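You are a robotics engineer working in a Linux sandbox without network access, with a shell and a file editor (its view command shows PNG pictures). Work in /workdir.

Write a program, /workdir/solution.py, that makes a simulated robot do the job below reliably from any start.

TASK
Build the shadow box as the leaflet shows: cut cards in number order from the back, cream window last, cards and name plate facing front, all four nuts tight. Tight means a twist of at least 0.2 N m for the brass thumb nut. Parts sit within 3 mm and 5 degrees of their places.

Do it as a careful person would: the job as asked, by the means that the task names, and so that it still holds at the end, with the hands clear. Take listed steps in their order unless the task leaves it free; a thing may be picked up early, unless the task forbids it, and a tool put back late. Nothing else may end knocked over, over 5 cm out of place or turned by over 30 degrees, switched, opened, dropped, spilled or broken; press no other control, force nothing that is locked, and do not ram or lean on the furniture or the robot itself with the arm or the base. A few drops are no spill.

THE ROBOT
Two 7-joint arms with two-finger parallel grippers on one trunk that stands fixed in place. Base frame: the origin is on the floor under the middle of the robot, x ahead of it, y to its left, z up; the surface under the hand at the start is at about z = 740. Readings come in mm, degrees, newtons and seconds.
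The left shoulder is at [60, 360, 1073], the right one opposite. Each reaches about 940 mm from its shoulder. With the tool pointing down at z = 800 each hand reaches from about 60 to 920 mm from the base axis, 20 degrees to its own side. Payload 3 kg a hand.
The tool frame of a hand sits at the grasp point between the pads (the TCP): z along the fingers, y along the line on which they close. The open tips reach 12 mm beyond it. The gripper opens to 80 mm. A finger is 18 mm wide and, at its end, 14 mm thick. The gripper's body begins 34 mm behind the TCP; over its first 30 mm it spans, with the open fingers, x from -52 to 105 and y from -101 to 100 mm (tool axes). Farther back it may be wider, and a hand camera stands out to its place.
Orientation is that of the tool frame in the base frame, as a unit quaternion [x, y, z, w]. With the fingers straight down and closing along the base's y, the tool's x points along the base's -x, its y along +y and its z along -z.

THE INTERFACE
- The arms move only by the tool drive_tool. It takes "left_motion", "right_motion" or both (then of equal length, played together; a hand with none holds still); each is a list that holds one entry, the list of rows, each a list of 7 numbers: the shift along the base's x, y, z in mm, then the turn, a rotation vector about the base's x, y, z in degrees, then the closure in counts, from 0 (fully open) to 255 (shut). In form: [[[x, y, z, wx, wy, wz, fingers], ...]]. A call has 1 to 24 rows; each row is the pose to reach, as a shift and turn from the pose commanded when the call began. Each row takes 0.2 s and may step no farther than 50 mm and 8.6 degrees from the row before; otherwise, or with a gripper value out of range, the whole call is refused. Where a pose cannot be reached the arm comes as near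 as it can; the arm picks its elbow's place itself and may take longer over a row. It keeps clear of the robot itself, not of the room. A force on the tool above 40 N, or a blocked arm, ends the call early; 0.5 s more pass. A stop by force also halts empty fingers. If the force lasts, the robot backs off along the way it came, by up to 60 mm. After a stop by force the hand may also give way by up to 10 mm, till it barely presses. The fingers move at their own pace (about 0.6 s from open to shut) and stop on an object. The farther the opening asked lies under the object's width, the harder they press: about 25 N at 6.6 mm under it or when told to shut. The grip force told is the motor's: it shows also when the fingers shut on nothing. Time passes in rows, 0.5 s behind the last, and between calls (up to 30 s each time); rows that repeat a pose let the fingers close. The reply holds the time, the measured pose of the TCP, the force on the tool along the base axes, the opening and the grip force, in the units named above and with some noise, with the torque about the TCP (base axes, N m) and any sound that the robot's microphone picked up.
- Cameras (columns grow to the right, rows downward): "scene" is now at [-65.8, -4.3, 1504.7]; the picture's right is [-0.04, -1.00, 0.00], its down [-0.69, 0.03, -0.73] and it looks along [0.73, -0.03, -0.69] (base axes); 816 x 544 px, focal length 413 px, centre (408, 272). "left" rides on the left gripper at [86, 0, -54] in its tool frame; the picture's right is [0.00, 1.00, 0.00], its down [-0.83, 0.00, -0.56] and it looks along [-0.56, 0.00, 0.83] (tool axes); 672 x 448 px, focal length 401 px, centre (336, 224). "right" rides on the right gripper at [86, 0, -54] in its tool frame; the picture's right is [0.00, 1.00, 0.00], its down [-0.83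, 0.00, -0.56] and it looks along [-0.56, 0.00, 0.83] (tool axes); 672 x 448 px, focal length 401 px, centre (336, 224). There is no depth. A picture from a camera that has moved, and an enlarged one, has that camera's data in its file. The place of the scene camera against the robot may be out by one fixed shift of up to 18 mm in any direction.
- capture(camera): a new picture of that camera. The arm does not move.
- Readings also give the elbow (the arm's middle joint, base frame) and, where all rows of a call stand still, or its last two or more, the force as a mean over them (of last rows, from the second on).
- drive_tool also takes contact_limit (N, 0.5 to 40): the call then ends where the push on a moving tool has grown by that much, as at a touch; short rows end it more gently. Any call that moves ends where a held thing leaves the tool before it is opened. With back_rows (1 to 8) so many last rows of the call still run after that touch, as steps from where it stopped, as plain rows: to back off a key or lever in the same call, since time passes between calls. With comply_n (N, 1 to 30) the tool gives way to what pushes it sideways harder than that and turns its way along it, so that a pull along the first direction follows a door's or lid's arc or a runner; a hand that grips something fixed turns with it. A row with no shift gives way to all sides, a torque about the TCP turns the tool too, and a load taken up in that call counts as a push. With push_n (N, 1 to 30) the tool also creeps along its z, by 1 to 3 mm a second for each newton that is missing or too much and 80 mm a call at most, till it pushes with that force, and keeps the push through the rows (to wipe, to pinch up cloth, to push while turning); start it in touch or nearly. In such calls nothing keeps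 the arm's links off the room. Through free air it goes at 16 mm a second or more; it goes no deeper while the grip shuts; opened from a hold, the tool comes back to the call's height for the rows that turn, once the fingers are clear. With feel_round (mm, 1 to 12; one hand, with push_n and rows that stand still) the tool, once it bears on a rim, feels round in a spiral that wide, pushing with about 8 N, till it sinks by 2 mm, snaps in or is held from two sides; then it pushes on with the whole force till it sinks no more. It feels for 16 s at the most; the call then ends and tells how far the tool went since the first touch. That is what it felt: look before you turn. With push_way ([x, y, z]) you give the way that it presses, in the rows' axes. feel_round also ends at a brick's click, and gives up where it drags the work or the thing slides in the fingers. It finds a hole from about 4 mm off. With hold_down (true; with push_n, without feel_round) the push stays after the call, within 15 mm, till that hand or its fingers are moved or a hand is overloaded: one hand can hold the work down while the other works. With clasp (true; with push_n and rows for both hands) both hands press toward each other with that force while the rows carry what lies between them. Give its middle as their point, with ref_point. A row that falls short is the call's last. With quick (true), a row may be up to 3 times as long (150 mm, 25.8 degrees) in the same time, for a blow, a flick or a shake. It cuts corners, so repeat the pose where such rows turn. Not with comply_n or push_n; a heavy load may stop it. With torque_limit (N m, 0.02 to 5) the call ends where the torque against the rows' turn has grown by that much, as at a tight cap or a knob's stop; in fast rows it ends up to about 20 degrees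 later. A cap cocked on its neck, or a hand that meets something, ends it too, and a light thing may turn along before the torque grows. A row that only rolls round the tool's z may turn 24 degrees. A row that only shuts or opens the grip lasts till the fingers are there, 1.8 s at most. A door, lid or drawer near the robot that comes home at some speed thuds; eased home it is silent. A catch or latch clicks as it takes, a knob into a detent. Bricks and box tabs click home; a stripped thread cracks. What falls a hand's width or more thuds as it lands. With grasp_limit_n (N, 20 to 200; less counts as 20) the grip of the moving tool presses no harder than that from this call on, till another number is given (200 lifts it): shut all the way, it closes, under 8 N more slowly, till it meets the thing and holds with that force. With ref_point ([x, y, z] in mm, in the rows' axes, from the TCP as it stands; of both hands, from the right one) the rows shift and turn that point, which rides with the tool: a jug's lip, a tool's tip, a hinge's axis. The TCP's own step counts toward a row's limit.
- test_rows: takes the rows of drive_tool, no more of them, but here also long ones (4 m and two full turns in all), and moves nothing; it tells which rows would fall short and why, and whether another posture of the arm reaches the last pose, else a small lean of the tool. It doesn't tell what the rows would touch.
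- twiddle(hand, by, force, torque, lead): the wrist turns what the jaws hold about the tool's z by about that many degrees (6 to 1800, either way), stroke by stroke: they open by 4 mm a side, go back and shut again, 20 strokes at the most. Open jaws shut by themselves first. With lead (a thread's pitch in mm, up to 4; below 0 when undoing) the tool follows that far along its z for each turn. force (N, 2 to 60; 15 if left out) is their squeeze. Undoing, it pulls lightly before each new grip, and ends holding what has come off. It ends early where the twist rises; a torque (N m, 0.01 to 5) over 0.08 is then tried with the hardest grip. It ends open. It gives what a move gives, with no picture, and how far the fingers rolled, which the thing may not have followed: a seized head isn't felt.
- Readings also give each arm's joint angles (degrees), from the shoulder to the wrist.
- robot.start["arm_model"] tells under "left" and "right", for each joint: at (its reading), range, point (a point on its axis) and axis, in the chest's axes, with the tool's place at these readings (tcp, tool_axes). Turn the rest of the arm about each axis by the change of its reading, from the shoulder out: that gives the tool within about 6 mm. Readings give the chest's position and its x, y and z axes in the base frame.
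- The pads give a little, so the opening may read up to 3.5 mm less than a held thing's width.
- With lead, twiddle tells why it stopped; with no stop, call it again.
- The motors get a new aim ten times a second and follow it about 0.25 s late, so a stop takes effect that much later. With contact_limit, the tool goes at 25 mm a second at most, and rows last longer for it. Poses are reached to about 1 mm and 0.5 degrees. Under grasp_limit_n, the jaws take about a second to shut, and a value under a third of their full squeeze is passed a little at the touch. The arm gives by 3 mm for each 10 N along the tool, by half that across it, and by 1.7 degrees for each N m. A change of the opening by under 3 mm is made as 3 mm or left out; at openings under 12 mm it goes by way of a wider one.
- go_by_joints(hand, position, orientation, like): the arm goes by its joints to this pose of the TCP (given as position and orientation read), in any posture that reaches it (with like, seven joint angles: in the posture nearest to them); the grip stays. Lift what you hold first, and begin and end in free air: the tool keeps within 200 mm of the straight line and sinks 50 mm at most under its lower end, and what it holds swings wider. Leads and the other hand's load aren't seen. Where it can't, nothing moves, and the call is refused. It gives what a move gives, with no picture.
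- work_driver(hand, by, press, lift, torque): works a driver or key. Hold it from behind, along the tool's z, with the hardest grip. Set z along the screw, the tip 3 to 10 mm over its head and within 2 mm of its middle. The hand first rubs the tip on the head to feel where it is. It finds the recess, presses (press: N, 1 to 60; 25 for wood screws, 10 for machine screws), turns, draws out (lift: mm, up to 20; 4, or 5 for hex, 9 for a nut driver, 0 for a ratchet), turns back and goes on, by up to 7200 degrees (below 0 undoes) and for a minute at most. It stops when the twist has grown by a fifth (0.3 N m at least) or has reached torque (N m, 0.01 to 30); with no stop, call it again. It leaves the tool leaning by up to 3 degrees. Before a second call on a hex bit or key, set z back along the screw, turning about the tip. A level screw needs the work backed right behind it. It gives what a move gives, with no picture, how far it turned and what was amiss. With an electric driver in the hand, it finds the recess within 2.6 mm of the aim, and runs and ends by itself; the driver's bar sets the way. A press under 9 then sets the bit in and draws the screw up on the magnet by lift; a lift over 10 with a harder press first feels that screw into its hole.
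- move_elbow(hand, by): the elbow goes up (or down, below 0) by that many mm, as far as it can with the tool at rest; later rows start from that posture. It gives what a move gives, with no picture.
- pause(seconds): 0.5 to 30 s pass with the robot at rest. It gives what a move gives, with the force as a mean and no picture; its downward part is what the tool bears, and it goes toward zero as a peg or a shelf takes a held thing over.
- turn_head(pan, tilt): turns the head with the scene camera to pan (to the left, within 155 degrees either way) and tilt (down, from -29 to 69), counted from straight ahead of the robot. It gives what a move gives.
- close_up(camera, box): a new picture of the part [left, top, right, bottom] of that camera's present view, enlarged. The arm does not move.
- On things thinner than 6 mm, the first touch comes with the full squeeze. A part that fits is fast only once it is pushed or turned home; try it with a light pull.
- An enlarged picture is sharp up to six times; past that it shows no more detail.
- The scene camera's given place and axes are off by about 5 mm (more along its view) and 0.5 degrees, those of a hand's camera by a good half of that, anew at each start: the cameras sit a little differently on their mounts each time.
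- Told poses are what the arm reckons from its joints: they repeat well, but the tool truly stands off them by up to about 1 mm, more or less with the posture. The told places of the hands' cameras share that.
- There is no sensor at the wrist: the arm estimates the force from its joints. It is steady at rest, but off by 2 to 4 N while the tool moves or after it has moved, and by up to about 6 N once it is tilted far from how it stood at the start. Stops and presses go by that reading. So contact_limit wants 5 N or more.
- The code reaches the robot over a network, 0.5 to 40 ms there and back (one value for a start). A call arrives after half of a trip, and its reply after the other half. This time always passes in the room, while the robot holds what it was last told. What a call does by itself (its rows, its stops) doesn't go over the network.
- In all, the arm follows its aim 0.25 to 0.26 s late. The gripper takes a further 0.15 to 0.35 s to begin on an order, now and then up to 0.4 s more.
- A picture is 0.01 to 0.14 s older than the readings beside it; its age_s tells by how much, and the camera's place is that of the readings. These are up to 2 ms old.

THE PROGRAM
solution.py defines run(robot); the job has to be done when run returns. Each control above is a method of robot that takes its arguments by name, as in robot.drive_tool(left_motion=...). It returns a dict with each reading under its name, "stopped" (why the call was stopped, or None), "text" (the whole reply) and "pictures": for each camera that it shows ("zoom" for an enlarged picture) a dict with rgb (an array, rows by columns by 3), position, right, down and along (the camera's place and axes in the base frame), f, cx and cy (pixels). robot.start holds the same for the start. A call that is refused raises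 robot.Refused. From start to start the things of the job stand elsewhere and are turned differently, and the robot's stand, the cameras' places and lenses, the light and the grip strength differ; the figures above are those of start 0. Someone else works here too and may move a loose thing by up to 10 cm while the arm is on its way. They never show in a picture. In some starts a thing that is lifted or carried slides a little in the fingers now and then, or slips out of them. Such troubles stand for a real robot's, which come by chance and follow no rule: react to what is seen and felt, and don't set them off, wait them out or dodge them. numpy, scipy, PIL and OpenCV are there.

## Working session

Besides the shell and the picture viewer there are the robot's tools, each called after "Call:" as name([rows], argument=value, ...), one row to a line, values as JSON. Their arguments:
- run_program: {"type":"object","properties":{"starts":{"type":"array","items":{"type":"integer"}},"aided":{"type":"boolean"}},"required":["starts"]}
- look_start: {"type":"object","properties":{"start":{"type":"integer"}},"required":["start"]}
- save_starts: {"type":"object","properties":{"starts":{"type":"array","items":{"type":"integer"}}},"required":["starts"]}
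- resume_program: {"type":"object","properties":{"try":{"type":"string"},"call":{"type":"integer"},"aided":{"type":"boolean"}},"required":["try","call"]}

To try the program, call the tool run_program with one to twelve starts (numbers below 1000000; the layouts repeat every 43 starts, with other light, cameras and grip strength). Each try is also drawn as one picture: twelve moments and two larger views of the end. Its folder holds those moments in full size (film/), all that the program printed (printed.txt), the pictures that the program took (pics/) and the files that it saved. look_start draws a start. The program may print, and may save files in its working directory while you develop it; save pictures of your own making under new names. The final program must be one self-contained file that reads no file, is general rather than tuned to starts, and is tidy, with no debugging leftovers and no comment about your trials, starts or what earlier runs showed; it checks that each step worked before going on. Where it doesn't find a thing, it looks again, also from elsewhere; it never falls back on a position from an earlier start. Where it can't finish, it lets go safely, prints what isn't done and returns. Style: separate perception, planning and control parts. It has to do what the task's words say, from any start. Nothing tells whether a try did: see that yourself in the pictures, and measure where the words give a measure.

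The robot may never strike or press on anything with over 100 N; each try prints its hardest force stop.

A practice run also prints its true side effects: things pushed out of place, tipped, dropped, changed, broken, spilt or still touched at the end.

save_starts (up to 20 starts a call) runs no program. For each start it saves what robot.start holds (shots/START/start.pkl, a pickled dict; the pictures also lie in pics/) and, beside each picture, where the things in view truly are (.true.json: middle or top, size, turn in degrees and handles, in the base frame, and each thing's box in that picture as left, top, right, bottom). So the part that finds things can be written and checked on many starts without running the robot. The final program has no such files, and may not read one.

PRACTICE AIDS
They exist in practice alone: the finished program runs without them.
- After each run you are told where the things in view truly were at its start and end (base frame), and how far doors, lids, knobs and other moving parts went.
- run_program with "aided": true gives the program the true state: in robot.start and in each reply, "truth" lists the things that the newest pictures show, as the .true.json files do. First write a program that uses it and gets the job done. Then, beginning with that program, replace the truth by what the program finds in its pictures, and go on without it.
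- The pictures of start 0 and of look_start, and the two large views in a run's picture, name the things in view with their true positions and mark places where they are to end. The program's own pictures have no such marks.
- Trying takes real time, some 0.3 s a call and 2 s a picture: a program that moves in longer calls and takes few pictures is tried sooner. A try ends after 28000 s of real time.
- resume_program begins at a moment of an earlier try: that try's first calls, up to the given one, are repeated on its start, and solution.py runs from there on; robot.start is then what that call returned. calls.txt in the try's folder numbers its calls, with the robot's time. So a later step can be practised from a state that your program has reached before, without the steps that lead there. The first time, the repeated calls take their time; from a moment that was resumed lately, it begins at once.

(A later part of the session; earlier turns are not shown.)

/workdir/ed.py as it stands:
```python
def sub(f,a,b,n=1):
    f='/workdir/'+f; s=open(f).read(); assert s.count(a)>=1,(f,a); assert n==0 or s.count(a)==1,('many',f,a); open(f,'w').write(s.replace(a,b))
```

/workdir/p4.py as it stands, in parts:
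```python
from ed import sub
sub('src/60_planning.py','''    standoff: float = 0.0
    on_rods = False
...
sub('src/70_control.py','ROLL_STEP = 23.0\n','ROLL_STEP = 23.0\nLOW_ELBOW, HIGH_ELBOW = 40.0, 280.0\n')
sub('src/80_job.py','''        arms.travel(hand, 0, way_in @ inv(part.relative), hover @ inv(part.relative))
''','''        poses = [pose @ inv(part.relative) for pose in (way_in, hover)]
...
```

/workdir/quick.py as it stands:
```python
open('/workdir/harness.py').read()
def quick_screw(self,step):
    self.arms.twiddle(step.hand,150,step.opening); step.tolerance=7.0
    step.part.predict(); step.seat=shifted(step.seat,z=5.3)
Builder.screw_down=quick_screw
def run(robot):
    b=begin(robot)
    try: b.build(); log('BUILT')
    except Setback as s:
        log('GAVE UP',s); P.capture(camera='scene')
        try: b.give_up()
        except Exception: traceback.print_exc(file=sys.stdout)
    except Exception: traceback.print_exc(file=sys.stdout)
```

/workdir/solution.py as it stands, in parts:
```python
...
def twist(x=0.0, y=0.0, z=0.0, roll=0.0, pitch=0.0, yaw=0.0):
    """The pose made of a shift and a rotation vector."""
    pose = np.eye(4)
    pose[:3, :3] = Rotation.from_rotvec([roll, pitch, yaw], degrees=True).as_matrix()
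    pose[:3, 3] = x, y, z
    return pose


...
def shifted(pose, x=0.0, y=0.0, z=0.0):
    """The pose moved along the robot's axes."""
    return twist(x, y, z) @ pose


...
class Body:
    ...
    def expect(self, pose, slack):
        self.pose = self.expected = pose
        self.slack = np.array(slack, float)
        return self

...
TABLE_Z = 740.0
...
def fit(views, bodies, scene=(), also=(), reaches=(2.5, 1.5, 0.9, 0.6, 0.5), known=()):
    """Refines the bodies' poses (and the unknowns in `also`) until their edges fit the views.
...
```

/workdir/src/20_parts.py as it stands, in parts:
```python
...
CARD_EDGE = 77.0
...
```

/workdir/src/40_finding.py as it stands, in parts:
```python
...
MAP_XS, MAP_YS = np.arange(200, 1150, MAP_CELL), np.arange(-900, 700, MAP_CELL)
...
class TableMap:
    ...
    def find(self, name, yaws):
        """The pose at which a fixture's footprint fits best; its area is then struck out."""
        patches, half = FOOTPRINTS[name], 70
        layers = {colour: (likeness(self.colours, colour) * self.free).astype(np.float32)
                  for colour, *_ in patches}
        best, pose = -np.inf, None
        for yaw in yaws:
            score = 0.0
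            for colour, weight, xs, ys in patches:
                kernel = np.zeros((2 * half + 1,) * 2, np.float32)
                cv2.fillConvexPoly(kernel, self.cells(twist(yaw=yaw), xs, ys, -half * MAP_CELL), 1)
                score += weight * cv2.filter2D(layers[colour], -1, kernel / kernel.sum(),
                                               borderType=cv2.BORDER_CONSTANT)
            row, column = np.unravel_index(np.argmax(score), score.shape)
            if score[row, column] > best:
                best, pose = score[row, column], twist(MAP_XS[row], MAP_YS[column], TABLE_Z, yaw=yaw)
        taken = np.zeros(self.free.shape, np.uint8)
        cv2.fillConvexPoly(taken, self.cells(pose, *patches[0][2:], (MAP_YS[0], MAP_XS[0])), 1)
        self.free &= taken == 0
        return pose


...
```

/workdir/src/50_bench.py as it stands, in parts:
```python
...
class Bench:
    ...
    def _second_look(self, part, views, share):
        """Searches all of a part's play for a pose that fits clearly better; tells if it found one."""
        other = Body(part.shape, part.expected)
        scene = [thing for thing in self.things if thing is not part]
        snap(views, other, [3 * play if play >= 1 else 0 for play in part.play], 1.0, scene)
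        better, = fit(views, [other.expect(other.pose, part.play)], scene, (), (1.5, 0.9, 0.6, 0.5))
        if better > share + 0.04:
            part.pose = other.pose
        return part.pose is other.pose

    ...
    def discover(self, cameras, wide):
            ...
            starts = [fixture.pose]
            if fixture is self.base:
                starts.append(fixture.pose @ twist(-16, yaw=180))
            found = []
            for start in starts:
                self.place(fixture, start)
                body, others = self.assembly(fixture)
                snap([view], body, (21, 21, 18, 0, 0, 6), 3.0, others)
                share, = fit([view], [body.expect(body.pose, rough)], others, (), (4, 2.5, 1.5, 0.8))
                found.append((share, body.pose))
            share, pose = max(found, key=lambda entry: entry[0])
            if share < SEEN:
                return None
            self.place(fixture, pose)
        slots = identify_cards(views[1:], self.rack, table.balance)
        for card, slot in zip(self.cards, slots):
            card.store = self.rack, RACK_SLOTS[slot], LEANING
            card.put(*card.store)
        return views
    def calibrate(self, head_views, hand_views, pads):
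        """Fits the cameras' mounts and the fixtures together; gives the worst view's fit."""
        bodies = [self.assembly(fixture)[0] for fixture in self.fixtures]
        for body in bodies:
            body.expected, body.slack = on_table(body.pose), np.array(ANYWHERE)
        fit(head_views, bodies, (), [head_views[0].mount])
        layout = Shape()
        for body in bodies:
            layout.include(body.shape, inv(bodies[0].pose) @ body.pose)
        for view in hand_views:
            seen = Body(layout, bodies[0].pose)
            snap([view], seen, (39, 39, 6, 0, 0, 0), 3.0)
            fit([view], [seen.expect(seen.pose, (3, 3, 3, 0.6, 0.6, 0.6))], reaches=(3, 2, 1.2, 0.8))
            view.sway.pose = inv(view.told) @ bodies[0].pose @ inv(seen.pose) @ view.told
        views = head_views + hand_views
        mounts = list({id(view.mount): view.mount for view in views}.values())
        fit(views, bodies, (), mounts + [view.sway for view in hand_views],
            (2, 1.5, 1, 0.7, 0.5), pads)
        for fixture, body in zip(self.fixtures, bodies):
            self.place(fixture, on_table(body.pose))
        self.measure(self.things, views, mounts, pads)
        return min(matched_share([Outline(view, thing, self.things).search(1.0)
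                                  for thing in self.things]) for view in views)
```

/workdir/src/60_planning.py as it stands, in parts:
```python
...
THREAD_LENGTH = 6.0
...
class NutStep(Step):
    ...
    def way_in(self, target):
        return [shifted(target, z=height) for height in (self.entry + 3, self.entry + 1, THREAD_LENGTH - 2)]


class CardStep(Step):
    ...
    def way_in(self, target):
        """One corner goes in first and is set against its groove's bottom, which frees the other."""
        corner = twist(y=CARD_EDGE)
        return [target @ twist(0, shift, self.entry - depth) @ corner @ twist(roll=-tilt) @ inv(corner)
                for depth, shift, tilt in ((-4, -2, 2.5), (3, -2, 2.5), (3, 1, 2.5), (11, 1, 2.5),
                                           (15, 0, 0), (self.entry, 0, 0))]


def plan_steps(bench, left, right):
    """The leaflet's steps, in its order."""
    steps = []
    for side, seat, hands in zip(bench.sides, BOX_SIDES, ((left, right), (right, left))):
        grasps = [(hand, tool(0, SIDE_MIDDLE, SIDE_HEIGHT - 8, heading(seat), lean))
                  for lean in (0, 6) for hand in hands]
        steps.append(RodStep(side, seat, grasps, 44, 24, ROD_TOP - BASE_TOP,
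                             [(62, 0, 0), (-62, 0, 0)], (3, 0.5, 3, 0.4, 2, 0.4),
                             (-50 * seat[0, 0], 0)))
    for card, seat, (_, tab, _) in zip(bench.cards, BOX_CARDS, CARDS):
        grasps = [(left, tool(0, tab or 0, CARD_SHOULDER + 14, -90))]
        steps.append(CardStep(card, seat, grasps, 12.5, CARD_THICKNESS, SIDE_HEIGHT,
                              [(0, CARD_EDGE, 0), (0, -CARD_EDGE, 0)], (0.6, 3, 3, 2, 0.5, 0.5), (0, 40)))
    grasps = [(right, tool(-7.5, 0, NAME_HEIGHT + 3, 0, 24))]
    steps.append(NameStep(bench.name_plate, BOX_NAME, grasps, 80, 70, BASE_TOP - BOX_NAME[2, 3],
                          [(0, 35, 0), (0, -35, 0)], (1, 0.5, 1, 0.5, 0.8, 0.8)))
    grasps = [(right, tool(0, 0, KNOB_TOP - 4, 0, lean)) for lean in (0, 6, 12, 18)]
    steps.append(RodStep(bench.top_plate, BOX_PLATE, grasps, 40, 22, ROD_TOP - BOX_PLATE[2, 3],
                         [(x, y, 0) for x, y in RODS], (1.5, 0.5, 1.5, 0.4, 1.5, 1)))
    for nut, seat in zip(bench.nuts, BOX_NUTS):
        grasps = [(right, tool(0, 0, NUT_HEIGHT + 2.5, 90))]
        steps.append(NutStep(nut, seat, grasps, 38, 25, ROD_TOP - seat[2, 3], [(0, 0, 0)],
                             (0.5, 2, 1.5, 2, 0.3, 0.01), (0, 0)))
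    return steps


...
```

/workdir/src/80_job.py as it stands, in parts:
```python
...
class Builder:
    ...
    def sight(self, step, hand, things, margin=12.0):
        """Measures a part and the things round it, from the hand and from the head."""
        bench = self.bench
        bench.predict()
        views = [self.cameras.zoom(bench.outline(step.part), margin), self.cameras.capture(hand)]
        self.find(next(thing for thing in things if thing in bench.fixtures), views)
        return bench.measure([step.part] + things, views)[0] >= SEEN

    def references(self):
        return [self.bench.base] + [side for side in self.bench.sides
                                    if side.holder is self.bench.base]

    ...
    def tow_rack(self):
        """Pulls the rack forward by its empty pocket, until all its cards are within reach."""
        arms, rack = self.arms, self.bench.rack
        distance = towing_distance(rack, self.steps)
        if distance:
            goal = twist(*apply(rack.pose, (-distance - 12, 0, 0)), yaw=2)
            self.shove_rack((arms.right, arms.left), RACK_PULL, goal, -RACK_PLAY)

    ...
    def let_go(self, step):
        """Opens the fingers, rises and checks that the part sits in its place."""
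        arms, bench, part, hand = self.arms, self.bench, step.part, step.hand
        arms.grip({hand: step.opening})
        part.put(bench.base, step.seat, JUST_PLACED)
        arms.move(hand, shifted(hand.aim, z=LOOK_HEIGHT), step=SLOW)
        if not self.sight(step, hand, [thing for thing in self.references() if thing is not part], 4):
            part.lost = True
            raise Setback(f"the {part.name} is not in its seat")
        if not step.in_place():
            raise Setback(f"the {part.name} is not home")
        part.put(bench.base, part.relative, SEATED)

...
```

```bash
cd /workdir; grep -H "STOPPED" runs/*/printed.txt | grep -v -i "touch\|contact" | cut -c1-230 | tail -40; echo; for d in runs/*; do n=$(grep -c "=====" $d/printed.txt 2>/dev/null); echo "$d $n $(tail -1 $d/printed.txt | cut -c1-80)"; done | tail -60
```

```text
runs/037_start33/printed.txt:[523 t=801] STOPPED drive_tool stopped in row 2 (right hand): the force on the tool changed by as much as was asked; the commanded pose now l [380.2, 500.2, 999.4] [426.1, -226.6, 900.0]
runs/037_start33/printed.txt:[524 t=802] STOPPED drive_tool stopped in row 1 (right hand): the force on the tool changed by as much as was asked; the commanded pose now l [380.3, 500.2, 999.3] [426.1, -226.6, 900.0]
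runs/038_start1/printed.txt:[133 t=209] STOPPED drive_tool stopped in row 4 (right hand): the force on the tool changed by as much as was asked; the commanded pose now l [380.1, 499.6, 999.9] [400.1, -140.2, 786.7]
runs/038_start1/printed.txt:[138 t=213] STOPPED drive_tool stopped in row 4 (right hand): the force on the tool changed by as much as was asked; the commanded pose now l [380.1, 499.7, 999.9] [395.0, -140.8, 786.7]
runs/038_start1/printed.txt:[143 t=218] STOPPED drive_tool stopped in row 4 (right hand): the force on the tool changed by as much as was asked; the commanded pose now l [380.1, 499.6, 999.9] [400.8, -139.8, 786.7]
runs/038_start1/printed.txt:[148 t=222] STOPPED drive_tool stopped in row 4 (right hand): the force on the tool changed by as much as was asked; the commanded pose now l [380.1, 499.6, 1000.0] [388.6, -141.0, 785.3]
runs/040_start1/printed.txt:[209 t=341] STOPPED drive_tool stopped in row 3 (right hand): the force on the tool changed by as much as was asked; the commanded pose now l [380.0, 499.8, 1000.3] [400.5, -138.0, 787.4]
runs/040_start1/printed.txt:[210 t=343] STOPPED drive_tool stopped in row 2 (right hand): the force on the tool changed by as much as was asked; the commanded pose now l [380.0, 499.9, 1000.3] [400.4, -138.0, 787.4]
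runs/040_start1/printed.txt:[211 t=344] STOPPED drive_tool stopped in row 2 (right hand): the force on the tool changed by as much as was asked; the commanded pose now l [379.9, 499.8, 1000.4] [400.1, -138.0, 787.2]
runs/040_start1/printed.txt:[212 t=345] STOPPED drive_tool stopped in row 2 (right hand): the force on the tool changed by as much as was asked; the commanded pose now l [380.0, 499.8, 1000.4] [400.4, -138.0, 787.2]
runs/040_start1/printed.txt:[213 t=349] STOPPED drive_tool stopped in row 2 (right hand): it sank and bears again, or is held from two sides; the commanded pose is now t [380.0, 499.9, 1000.3] [397.9, -138.4, 779.9]
runs/040_start1/printed.txt:[240 t=386] STOPPED drive_tool stopped in row 4 (left hand): the force on the tool changed by as much as was asked; the commanded pose now li [784.6, 165.1, 877.9] [380.4, -499.6, 999.5]
runs/041_start4/printed.txt:[394 t=587] STOPPED drive_tool stopped in row 2 (right hand): the force on the tool changed by as much as was asked; the commanded pose now l [380.1, 499.7, 1000.2] [550.2, -3.4, 899.8]
runs/041_start4/printed.txt:[395 t=588] STOPPED drive_tool stopped in row 1 (right hand): the force on the tool changed by as much as was asked; the commanded pose now l [380.1, 499.7, 1000.1] [550.2, -3.4, 899.7]
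runs/041_start4/printed.txt:[402 t=739] STOPPED twiddle the twist at the wrist rose to the torque asked for [380.1, 499.7, 1000.1] [549.8, -3.0, 893.8]
runs/041_start4/printed.txt:[473 t=859] STOPPED drive_tool stopped in row 2 (right hand): the force on the tool changed by as much as was asked; the commanded pose now l [379.8, 499.9, 1000.1] [549.2, -177.7, 899.6]
runs/041_start4/printed.txt:[481 t=1016] STOPPED twiddle the twist at the wrist rose to the torque asked for [379.9, 499.8, 1000.1] [546.1, -180.8, 892.5]
runs/041_start4/printed.txt:[552 t=1137] STOPPED drive_tool stopped in row 2 (right hand): the force on the tool changed by as much as was asked; the commanded pose now l [379.9, 499.8, 1000.1] [428.7, -3.8, 900.1]
runs/041_start4/printed.txt:[560 t=1302] STOPPED twiddle the twist at the wrist rose to the torque asked for [379.9, 499.8, 1000.1] [427.8, -2.9, 893.6]
runs/041_start4/printed.txt:[631 t=1422] STOPPED drive_tool stopped in row 2 (right hand): the force on the tool changed by as much as was asked; the commanded pose now l [379.9, 499.8, 1000.1] [421.3, -176.3, 899.7]
runs/041_start4/printed.txt:[632 t=1424] STOPPED drive_tool stopped in row 1 (right hand): the force on the tool changed by as much as was asked; the commanded pose now l [379.9, 499.7, 1000.1] [421.3, -176.3, 899.7]
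runs/041_start4/printed.txt:[639 t=1590] STOPPED twiddle the twist at the wrist rose to the torque asked for [379.9, 499.7, 1000.1] [420.9, -176.5, 892.7]
runs/041_start53/printed.txt:[70 t=144] STOPPED drive_tool stopped in row 3 (left hand): the force on the tool changed by as much as was asked; the commanded pose now li [497.5, 42.7, 981.2] [379.6, -500.1, 1000.2]
runs/041_start53/printed.txt:[92 t=176] STOPPED drive_tool stopped in row 3 (right hand): the force on the tool changed by as much as was asked; the commanded pose now l [379.4, 500.9, 1000.1] [498.9, -125.3, 993.5]
runs/041_start53/printed.txt:[94 t=178] STOPPED drive_tool stopped in row 4 (right hand): the force on the tool changed by as much as was asked; the commanded pose now l [379.3, 500.8, 1000.1] [498.2, -124.4, 981.6]
runs/041_start53/printed.txt:[95 t=179] STOPPED drive_tool stopped in row 3 (right hand): the force on the tool changed by as much as was asked; the commanded pose now l [379.4, 500.9, 1000.1] [498.8, -124.3, 981.8]
runs/041_start53/printed.txt:[139 t=252] STOPPED drive_tool stopped in row 7 (left hand): the force on the tool changed by as much as was asked; the commanded pose now li [541.2, -36.8, 984.9] [379.3, -499.9, 999.8]
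runs/041_start53/printed.txt:[140 t=253] STOPPED drive_tool stopped in row 4 (left hand): the force on the tool changed by as much as was asked; the commanded pose now li [541.3, -37.6, 983.5] [379.3, -499.7, 999.8]
runs/041_start53/printed.txt:[141 t=254] STOPPED drive_tool stopped in row 3 (left hand): the force on the tool changed by as much as was asked; the commanded pose now li [541.4, -37.6, 983.6] [379.3, -499.8, 999.8]
runs/041_start53/printed.txt:[430 t=672] STOPPED drive_tool stopped in row 2 (right hand): the force on the tool changed by as much as was asked; the commanded pose now l [380.2, 500.2, 1000.2] [558.6, 44.7, 900.4]
runs/041_start53/printed.txt:[438 t=835] STOPPED twiddle the twist at the wrist rose to the torque asked for [380.2, 500.2, 1000.2] [558.6, 45.3, 892.6]
runs/041_start53/printed.txt:[473 t=882] STOPPED drive_tool stopped in row 2 (right hand): the force on the tool changed by as much as was asked; the commanded pose now l [380.2, 500.2, 1000.2] [558.0, -130.1, 899.9]
runs/041_start53/printed.txt:[474 t=884] STOPPED drive_tool stopped in row 1 (right hand): the force on the tool changed by as much as was asked; the commanded pose now l [380.2, 500.2, 1000.2] [558.1, -130.1, 899.8]
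runs/041_start53/printed.txt:[481 t=1055] STOPPED twiddle the twist at the wrist rose to the torque asked for [380.2, 500.2, 1000.2] [557.8, -129.0, 892.9]
runs/041_start53/printed.txt:[512 t=1096] STOPPED drive_tool stopped in row 2 (right hand): the force on the tool changed by as much as was asked; the commanded pose now l [380.2, 500.2, 1000.2] [434.4, 44.8, 900.0]
runs/041_start53/printed.txt:[513 t=1098] STOPPED drive_tool stopped in row 1 (right hand): the force on the tool changed by as much as was asked; the commanded pose now l [380.2, 500.2, 1000.2] [434.4, 44.8, 900.0]
runs/041_start53/printed.txt:[520 t=1269] STOPPED twiddle the twist at the wrist rose to the torque asked for [380.2, 500.2, 1000.2] [434.1, 45.1, 893.7]
runs/041_start53/printed.txt:[555 t=1318] STOPPED drive_tool stopped in row 2 (right hand): the force on the tool changed by as much as was asked; the commanded pose now l [380.1, 500.3, 1000.2] [433.4, -129.8, 900.1]
runs/041_start53/printed.txt:[556 t=1319] STOPPED drive_tool stopped in row 1 (right hand): the force on the tool changed by as much as was asked; the commanded pose now l [380.1, 500.3, 1000.2] [433.4, -129.8, 900.1]
runs/041_start53/printed.txt:[563 t=1489] STOPPED twiddle the twist at the wrist rose to the torque asked for [380.1, 500.3, 1000.2] [433.2, -129.0, 892.7]

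runs/002_start1  
runs/004_start0 0 dict_keys(['stopped', 'text', 'time', 'left_position', 'left_orientation', 'left
runs/005_start6 0 rack2 [469. 187. 999.]
runs/006_start0 0 real 41.66270923614502
runs/007_start0 0 left joints allow a turn about the tool's z of: [150.0, -190.0]
runs/008_start18 0 t=44.4 left [769.3 172.8 953.6] err [ -6.   -1.2 -13.2] [-0.12  1.03  0.  ] F [-
runs/009_start18 0 t=98.3 left [781.3 172.  932.6] err [ 0.5 -0.3  0.3] [-0.21  0.2   0.25] F [-1.4
runs/009_start6 0 t=92.8 left [631.3  72.  932.6] err [ 0.6  0.2 -0.4] [-0.13  0.09 -0.22] F [1.5,
runs/010_start26 0 [96 t=151] MARK s1
runs/011_start26 0 (0, 0, 0) [-0.25 -0.15  0.55] [ 0.16 -0.16  0.08] [31.4, 39.4, 24.9, 74.8, -16.8
runs/012_start26 0 [176 t=248] MARK s4
runs/013_start26 0 KeyError: 'right'
runs/014_start26 0 <run_path>.Setback: the white card 8 is not in its place
runs/015_start26 0 <run_path>.Setback: the top plate does not go home
runs/016_start26 0    truth {'name': 'clear top plate', 'centre': [514.0, -191.0, 891.0], 'size': [
runs/017_start26 0    truth {'name': 'clear top plate', 'centre': [514.0, -189.0, 888.0], 'size': [
runs/018_start26 0 [387 t=523] MARK s14
runs/019_start26 0    truth {'name': 'shadow box base', 'centre': [505.0, -193.0, 814.0], 'size': [
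runs/020_start26 0 [415 t=639] MARK t1440
runs/021_start26 0 strokes: 4
runs/022_start26 0 [445 t=737] 0 -179.7 [ 573.9 -281.1  895.7] [0.01, 0.3, 0.01] [1.5, 0.1, -0.2] 3
runs/023_start26 0 [447 t=748] 0 {} turned 0.4 [ 574.2 -280.6  895.8] [-0.26, 0.27, 0.0] [1.6, 1.6,
runs/024_start26 0 [477 t=766] 0 {} turned 0.0 [ 574.2 -280.7  895.2] [-0.11, 0.13, -0.12] 38.9 0.1
runs/025_start26 0 [([505.0, -192.0, 814.0], -91.0)]
runs/026_start0 0 grip 19.7 19.2
runs/026_start1 0 grip 25.6 25.6
runs/026_start10 0 grip 21.7 21.3
runs/026_start11 0 grip 20.1 19.7
runs/026_start2 0 grip 16.9 17.2
runs/026_start3 0 grip 23.3 21.6
runs/026_start4 0 grip 15.8 12.1
runs/026_start5 0 grip 28.9 24.1
runs/026_start6 0 grip 20.6 20.6
runs/026_start7 0 grip 27.7 27.6
runs/026_start8 0 grip 16.7 12.8
runs/026_start9 0 grip 23.3 23.4
runs/027_start26 0 roll 0.10 3.8 [ 576.4 -281.8  903. ] [1.2, 0.1, 0.7] [-0.09, 0.22, -0.04] 16.9 0
runs/028_start26 0 pic 4 [ 574.4 -280.7  895.9] 3.6 [0.9, 1.1, -1.9] [-0.11, 0.09, -0.02] 39.6 0.0 
runs/029_start26 0 hand   3.1 nut  0.08 total   3.54 q 0.22 1.00 0.04 24.8 32.9
runs/030_start18 19 [538 t=942] GAVE UP the base had to be searched for
runs/030_start4 23 [606 t=1403] MARK inspect
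runs/031_start4 0 quick 25.5             t=941 j7=-16 nut  0.68 total   6.87 q 0.19 0.97 [551.2  -
runs/032_start4 0 6 [255, 255, 146] 3.3s stopped in row 14 (right hand): the held thing left the t
runs/033_start4 0        right side 0.97 [ 0.59 -0.15 -0.12  0.11  0.19 -0.21]
runs/034_start18 22 [715 t=1705] SETBACK the rack is not back in its place
runs/034_start24 23 [551 t=1368] BUILT
runs/035_start18 0     [671.9 269.5 766.5] [673.86 269.77 767.  ] [-6.4  0.9  0.8] 0.1 None
runs/036_start24 0 head pan, tilt: [-7.9, 43.0]
runs/037_start1 23 [503 t=752] BUILT
runs/037_start21 23 [507 t=752] BUILT
runs/037_start31 1 [134 t=280] SETBACK the cameras do not agree on where the kit is
runs/037_start33 23 [544 t=838] BUILT
runs/038_start1 0 rel [-0.08  0.18  0.52 -0.18 -1.35 -0.3 ]
runs/039_start33 0 head pan, tilt: [-7.9, 43.0]
runs/040_start1 4 [240 t=386] feel limit 6 left 13.3 force [0.8 0.2 2.6] at [784.6 165.1 877.9]
runs/041_start4 23 [702 t=1702] BUILT
runs/041_start53 23 [595 t=1540] BUILTtail: cannot open 'runs/002_start1/printed.txt' for reading: No such file or directory
```

```bash
cd /workdir; cat ed.py; python3 - <<'E'
from ed import sub
sub('80_job.py','(-distance - 12, 0, 0)','(-distance - 18, 0, 0)')
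sub('60_planning.py','''                              [(0, CARD_EDGE, 0), (0, -CARD_EDGE, 0)], (0.6, 3, 3, 2, 0.5, 0.5), (0, 40)))''','''                              [(0, CARD_EDGE, 0), (0, -CARD_EDGE, 0)], (0.6, 4, 4, 2.5, 0.5, 0.5),
                              (0, 40)))''')
E
grep -n "distance - 1" src/80_job.py; grep -n "2.5, 0.5, 0.5" src/60_planning.py; awk 'length>100 {print FILENAME": "FNR": "length}' src/*.py
```

```text
def sub(f,a,b,n=1):
    f='/workdir/'+f; s=open(f).read(); assert s.count(a)>=1,(f,a); assert n==0 or s.count(a)==1,('many',f,a); open(f,'w').write(s.replace(a,b))
221:            goal = twist(*apply(rack.pose, (-distance - 12, 0, 0)), yaw=2)
src/40_finding.py: 62: 101
src/50_bench.py: 183: 103
src/50_bench.py: 238: 101
src/50_bench.py: 262: 101
src/60_planning.py: 160: 108
src/60_planning.py: 203: 101
src/60_planning.py: 205: 103
src/60_planning.py: 222: 106
src/80_job.py: 388: 102Traceback (most recent call last):
  File "<stdin>", line 2, in <module>
  File "/workdir/ed.py", line 2, in sub
    f='/workdir/'+f; s=open(f).read(); assert s.count(a)>=1,(f,a); assert n==0 or s.count(a)==1,('many',f,a); open(f,'w').write(s.replace(a,b))
                       ~~~~^^^
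FileNotFoundError: [Errno 2] No such file or directory: '/workdir/80_job.py'
```

```bash
cd /workdir; python3 - <<'E'
from ed import sub
sub('src/80_job.py','(-distance - 12, 0, 0)','(-distance - 18, 0, 0)')
sub('src/60_planning.py','''                              [(0, CARD_EDGE, 0), (0, -CARD_EDGE, 0)], (0.6, 3, 3, 2, 0.5, 0.5), (0, 40)))''','''                              [(0, CARD_EDGE, 0), (0, -CARD_EDGE, 0)], (0.6, 4, 4, 2.5, 0.5, 0.5),
                              (0, 40)))''')
sub('src/40_finding.py','''                best, pose = score[row, column], twist(MAP_XS[row], MAP_YS[column], TABLE_Z, yaw=yaw)
''','''                best = score[row, column]
                pose = twist(MAP_XS[row], MAP_YS[column], TABLE_Z, yaw=yaw)
''')
sub('src/50_bench.py','''"""Searches all of a part's play for a pose that fits clearly better; tells if it found one."""''','''"""Searches all of a part's play for a clearly better pose; tells if it found one."""''')
sub('src/50_bench.py','''                share, = fit([view], [body.expect(body.pose, rough)], others, (), (4, 2.5, 1.5, 0.8))
''','''                body.expect(body.pose, rough)
                share, = fit([view], [body], others, reaches=(4, 2.5, 1.5, 0.8))
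''')
sub('src/50_bench.py','''            fit([view], [seen.expect(seen.pose, (3, 3, 3, 0.6, 0.6, 0.6))], reaches=(3, 2, 1.2, 0.8))
''','''            seen.expect(seen.pose, (3, 3, 3, 0.6, 0.6, 0.6))
            fit([view], [seen], reaches=(3, 2, 1.2, 0.8))
''')
sub('src/60_planning.py','''        return [shifted(target, z=height) for height in (self.entry + 3, self.entry + 1, THREAD_LENGTH - 2)]
''','''        heights = self.entry + 3, self.entry + 1, THREAD_LENGTH - 2
        return [shifted(target, z=height) for height in heights]
''')
sub('src/60_planning.py','''        """One corner goes in first and is set against its groove's bottom, which frees the other."""
        corner = twist(y=CARD_EDGE)
        return [target @ twist(0, shift, self.entry - depth) @ corner @ twist(roll=-tilt) @ inv(corner)
                for depth, shift, tilt in ((-4, -2, 2.5), (3, -2, 2.5), (3, 1, 2.5), (11, 1, 2.5),
                                           (15, 0, 0), (self.entry, 0, 0))]
''','''        """One corner goes in first and is set deep into its groove, which frees the other."""
        corner = twist(y=CARD_EDGE)
        stages = [(-4, -2, 2.5), (3, -2, 2.5), (3, 1, 2.5), (11, 1, 2.5), (15, 0, 0),
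                  (self.entry, 0, 0)]
        return [target @ corner @ twist(0, shift, self.entry - depth, roll=-tilt) @ inv(corner)
                for depth, shift, tilt in stages]
''')
sub('src/80_job.py','''        if not self.sight(step, hand, [thing for thing in self.references() if thing is not part], 4):
''','''        others = [thing for thing in self.references() if thing is not part]
        if not self.sight(step, hand, others, margin=4):
''')
E
awk 'length>100 {print FILENAME": "FNR": "length}' src/*.py; python3 build.py; python3 - <<'E'
import numpy as np,runpy
g=runpy.run_path('/workdir/solution.py'); twist=g['twist']; inv=np.linalg.inv
c=twist(y=77)
a=twist(0,-2,116)@c@twist(roll=-2.5)@inv(c); b=c@twist(0,-2,116,roll=-2.5)@inv(c); print(np.abs(a-b).max())
E
python3 -m pyflakes solution.py 2>&1 | head; python3 build.py quick.py
```

```text
0.0
python3.13: No module named pyflakes
```

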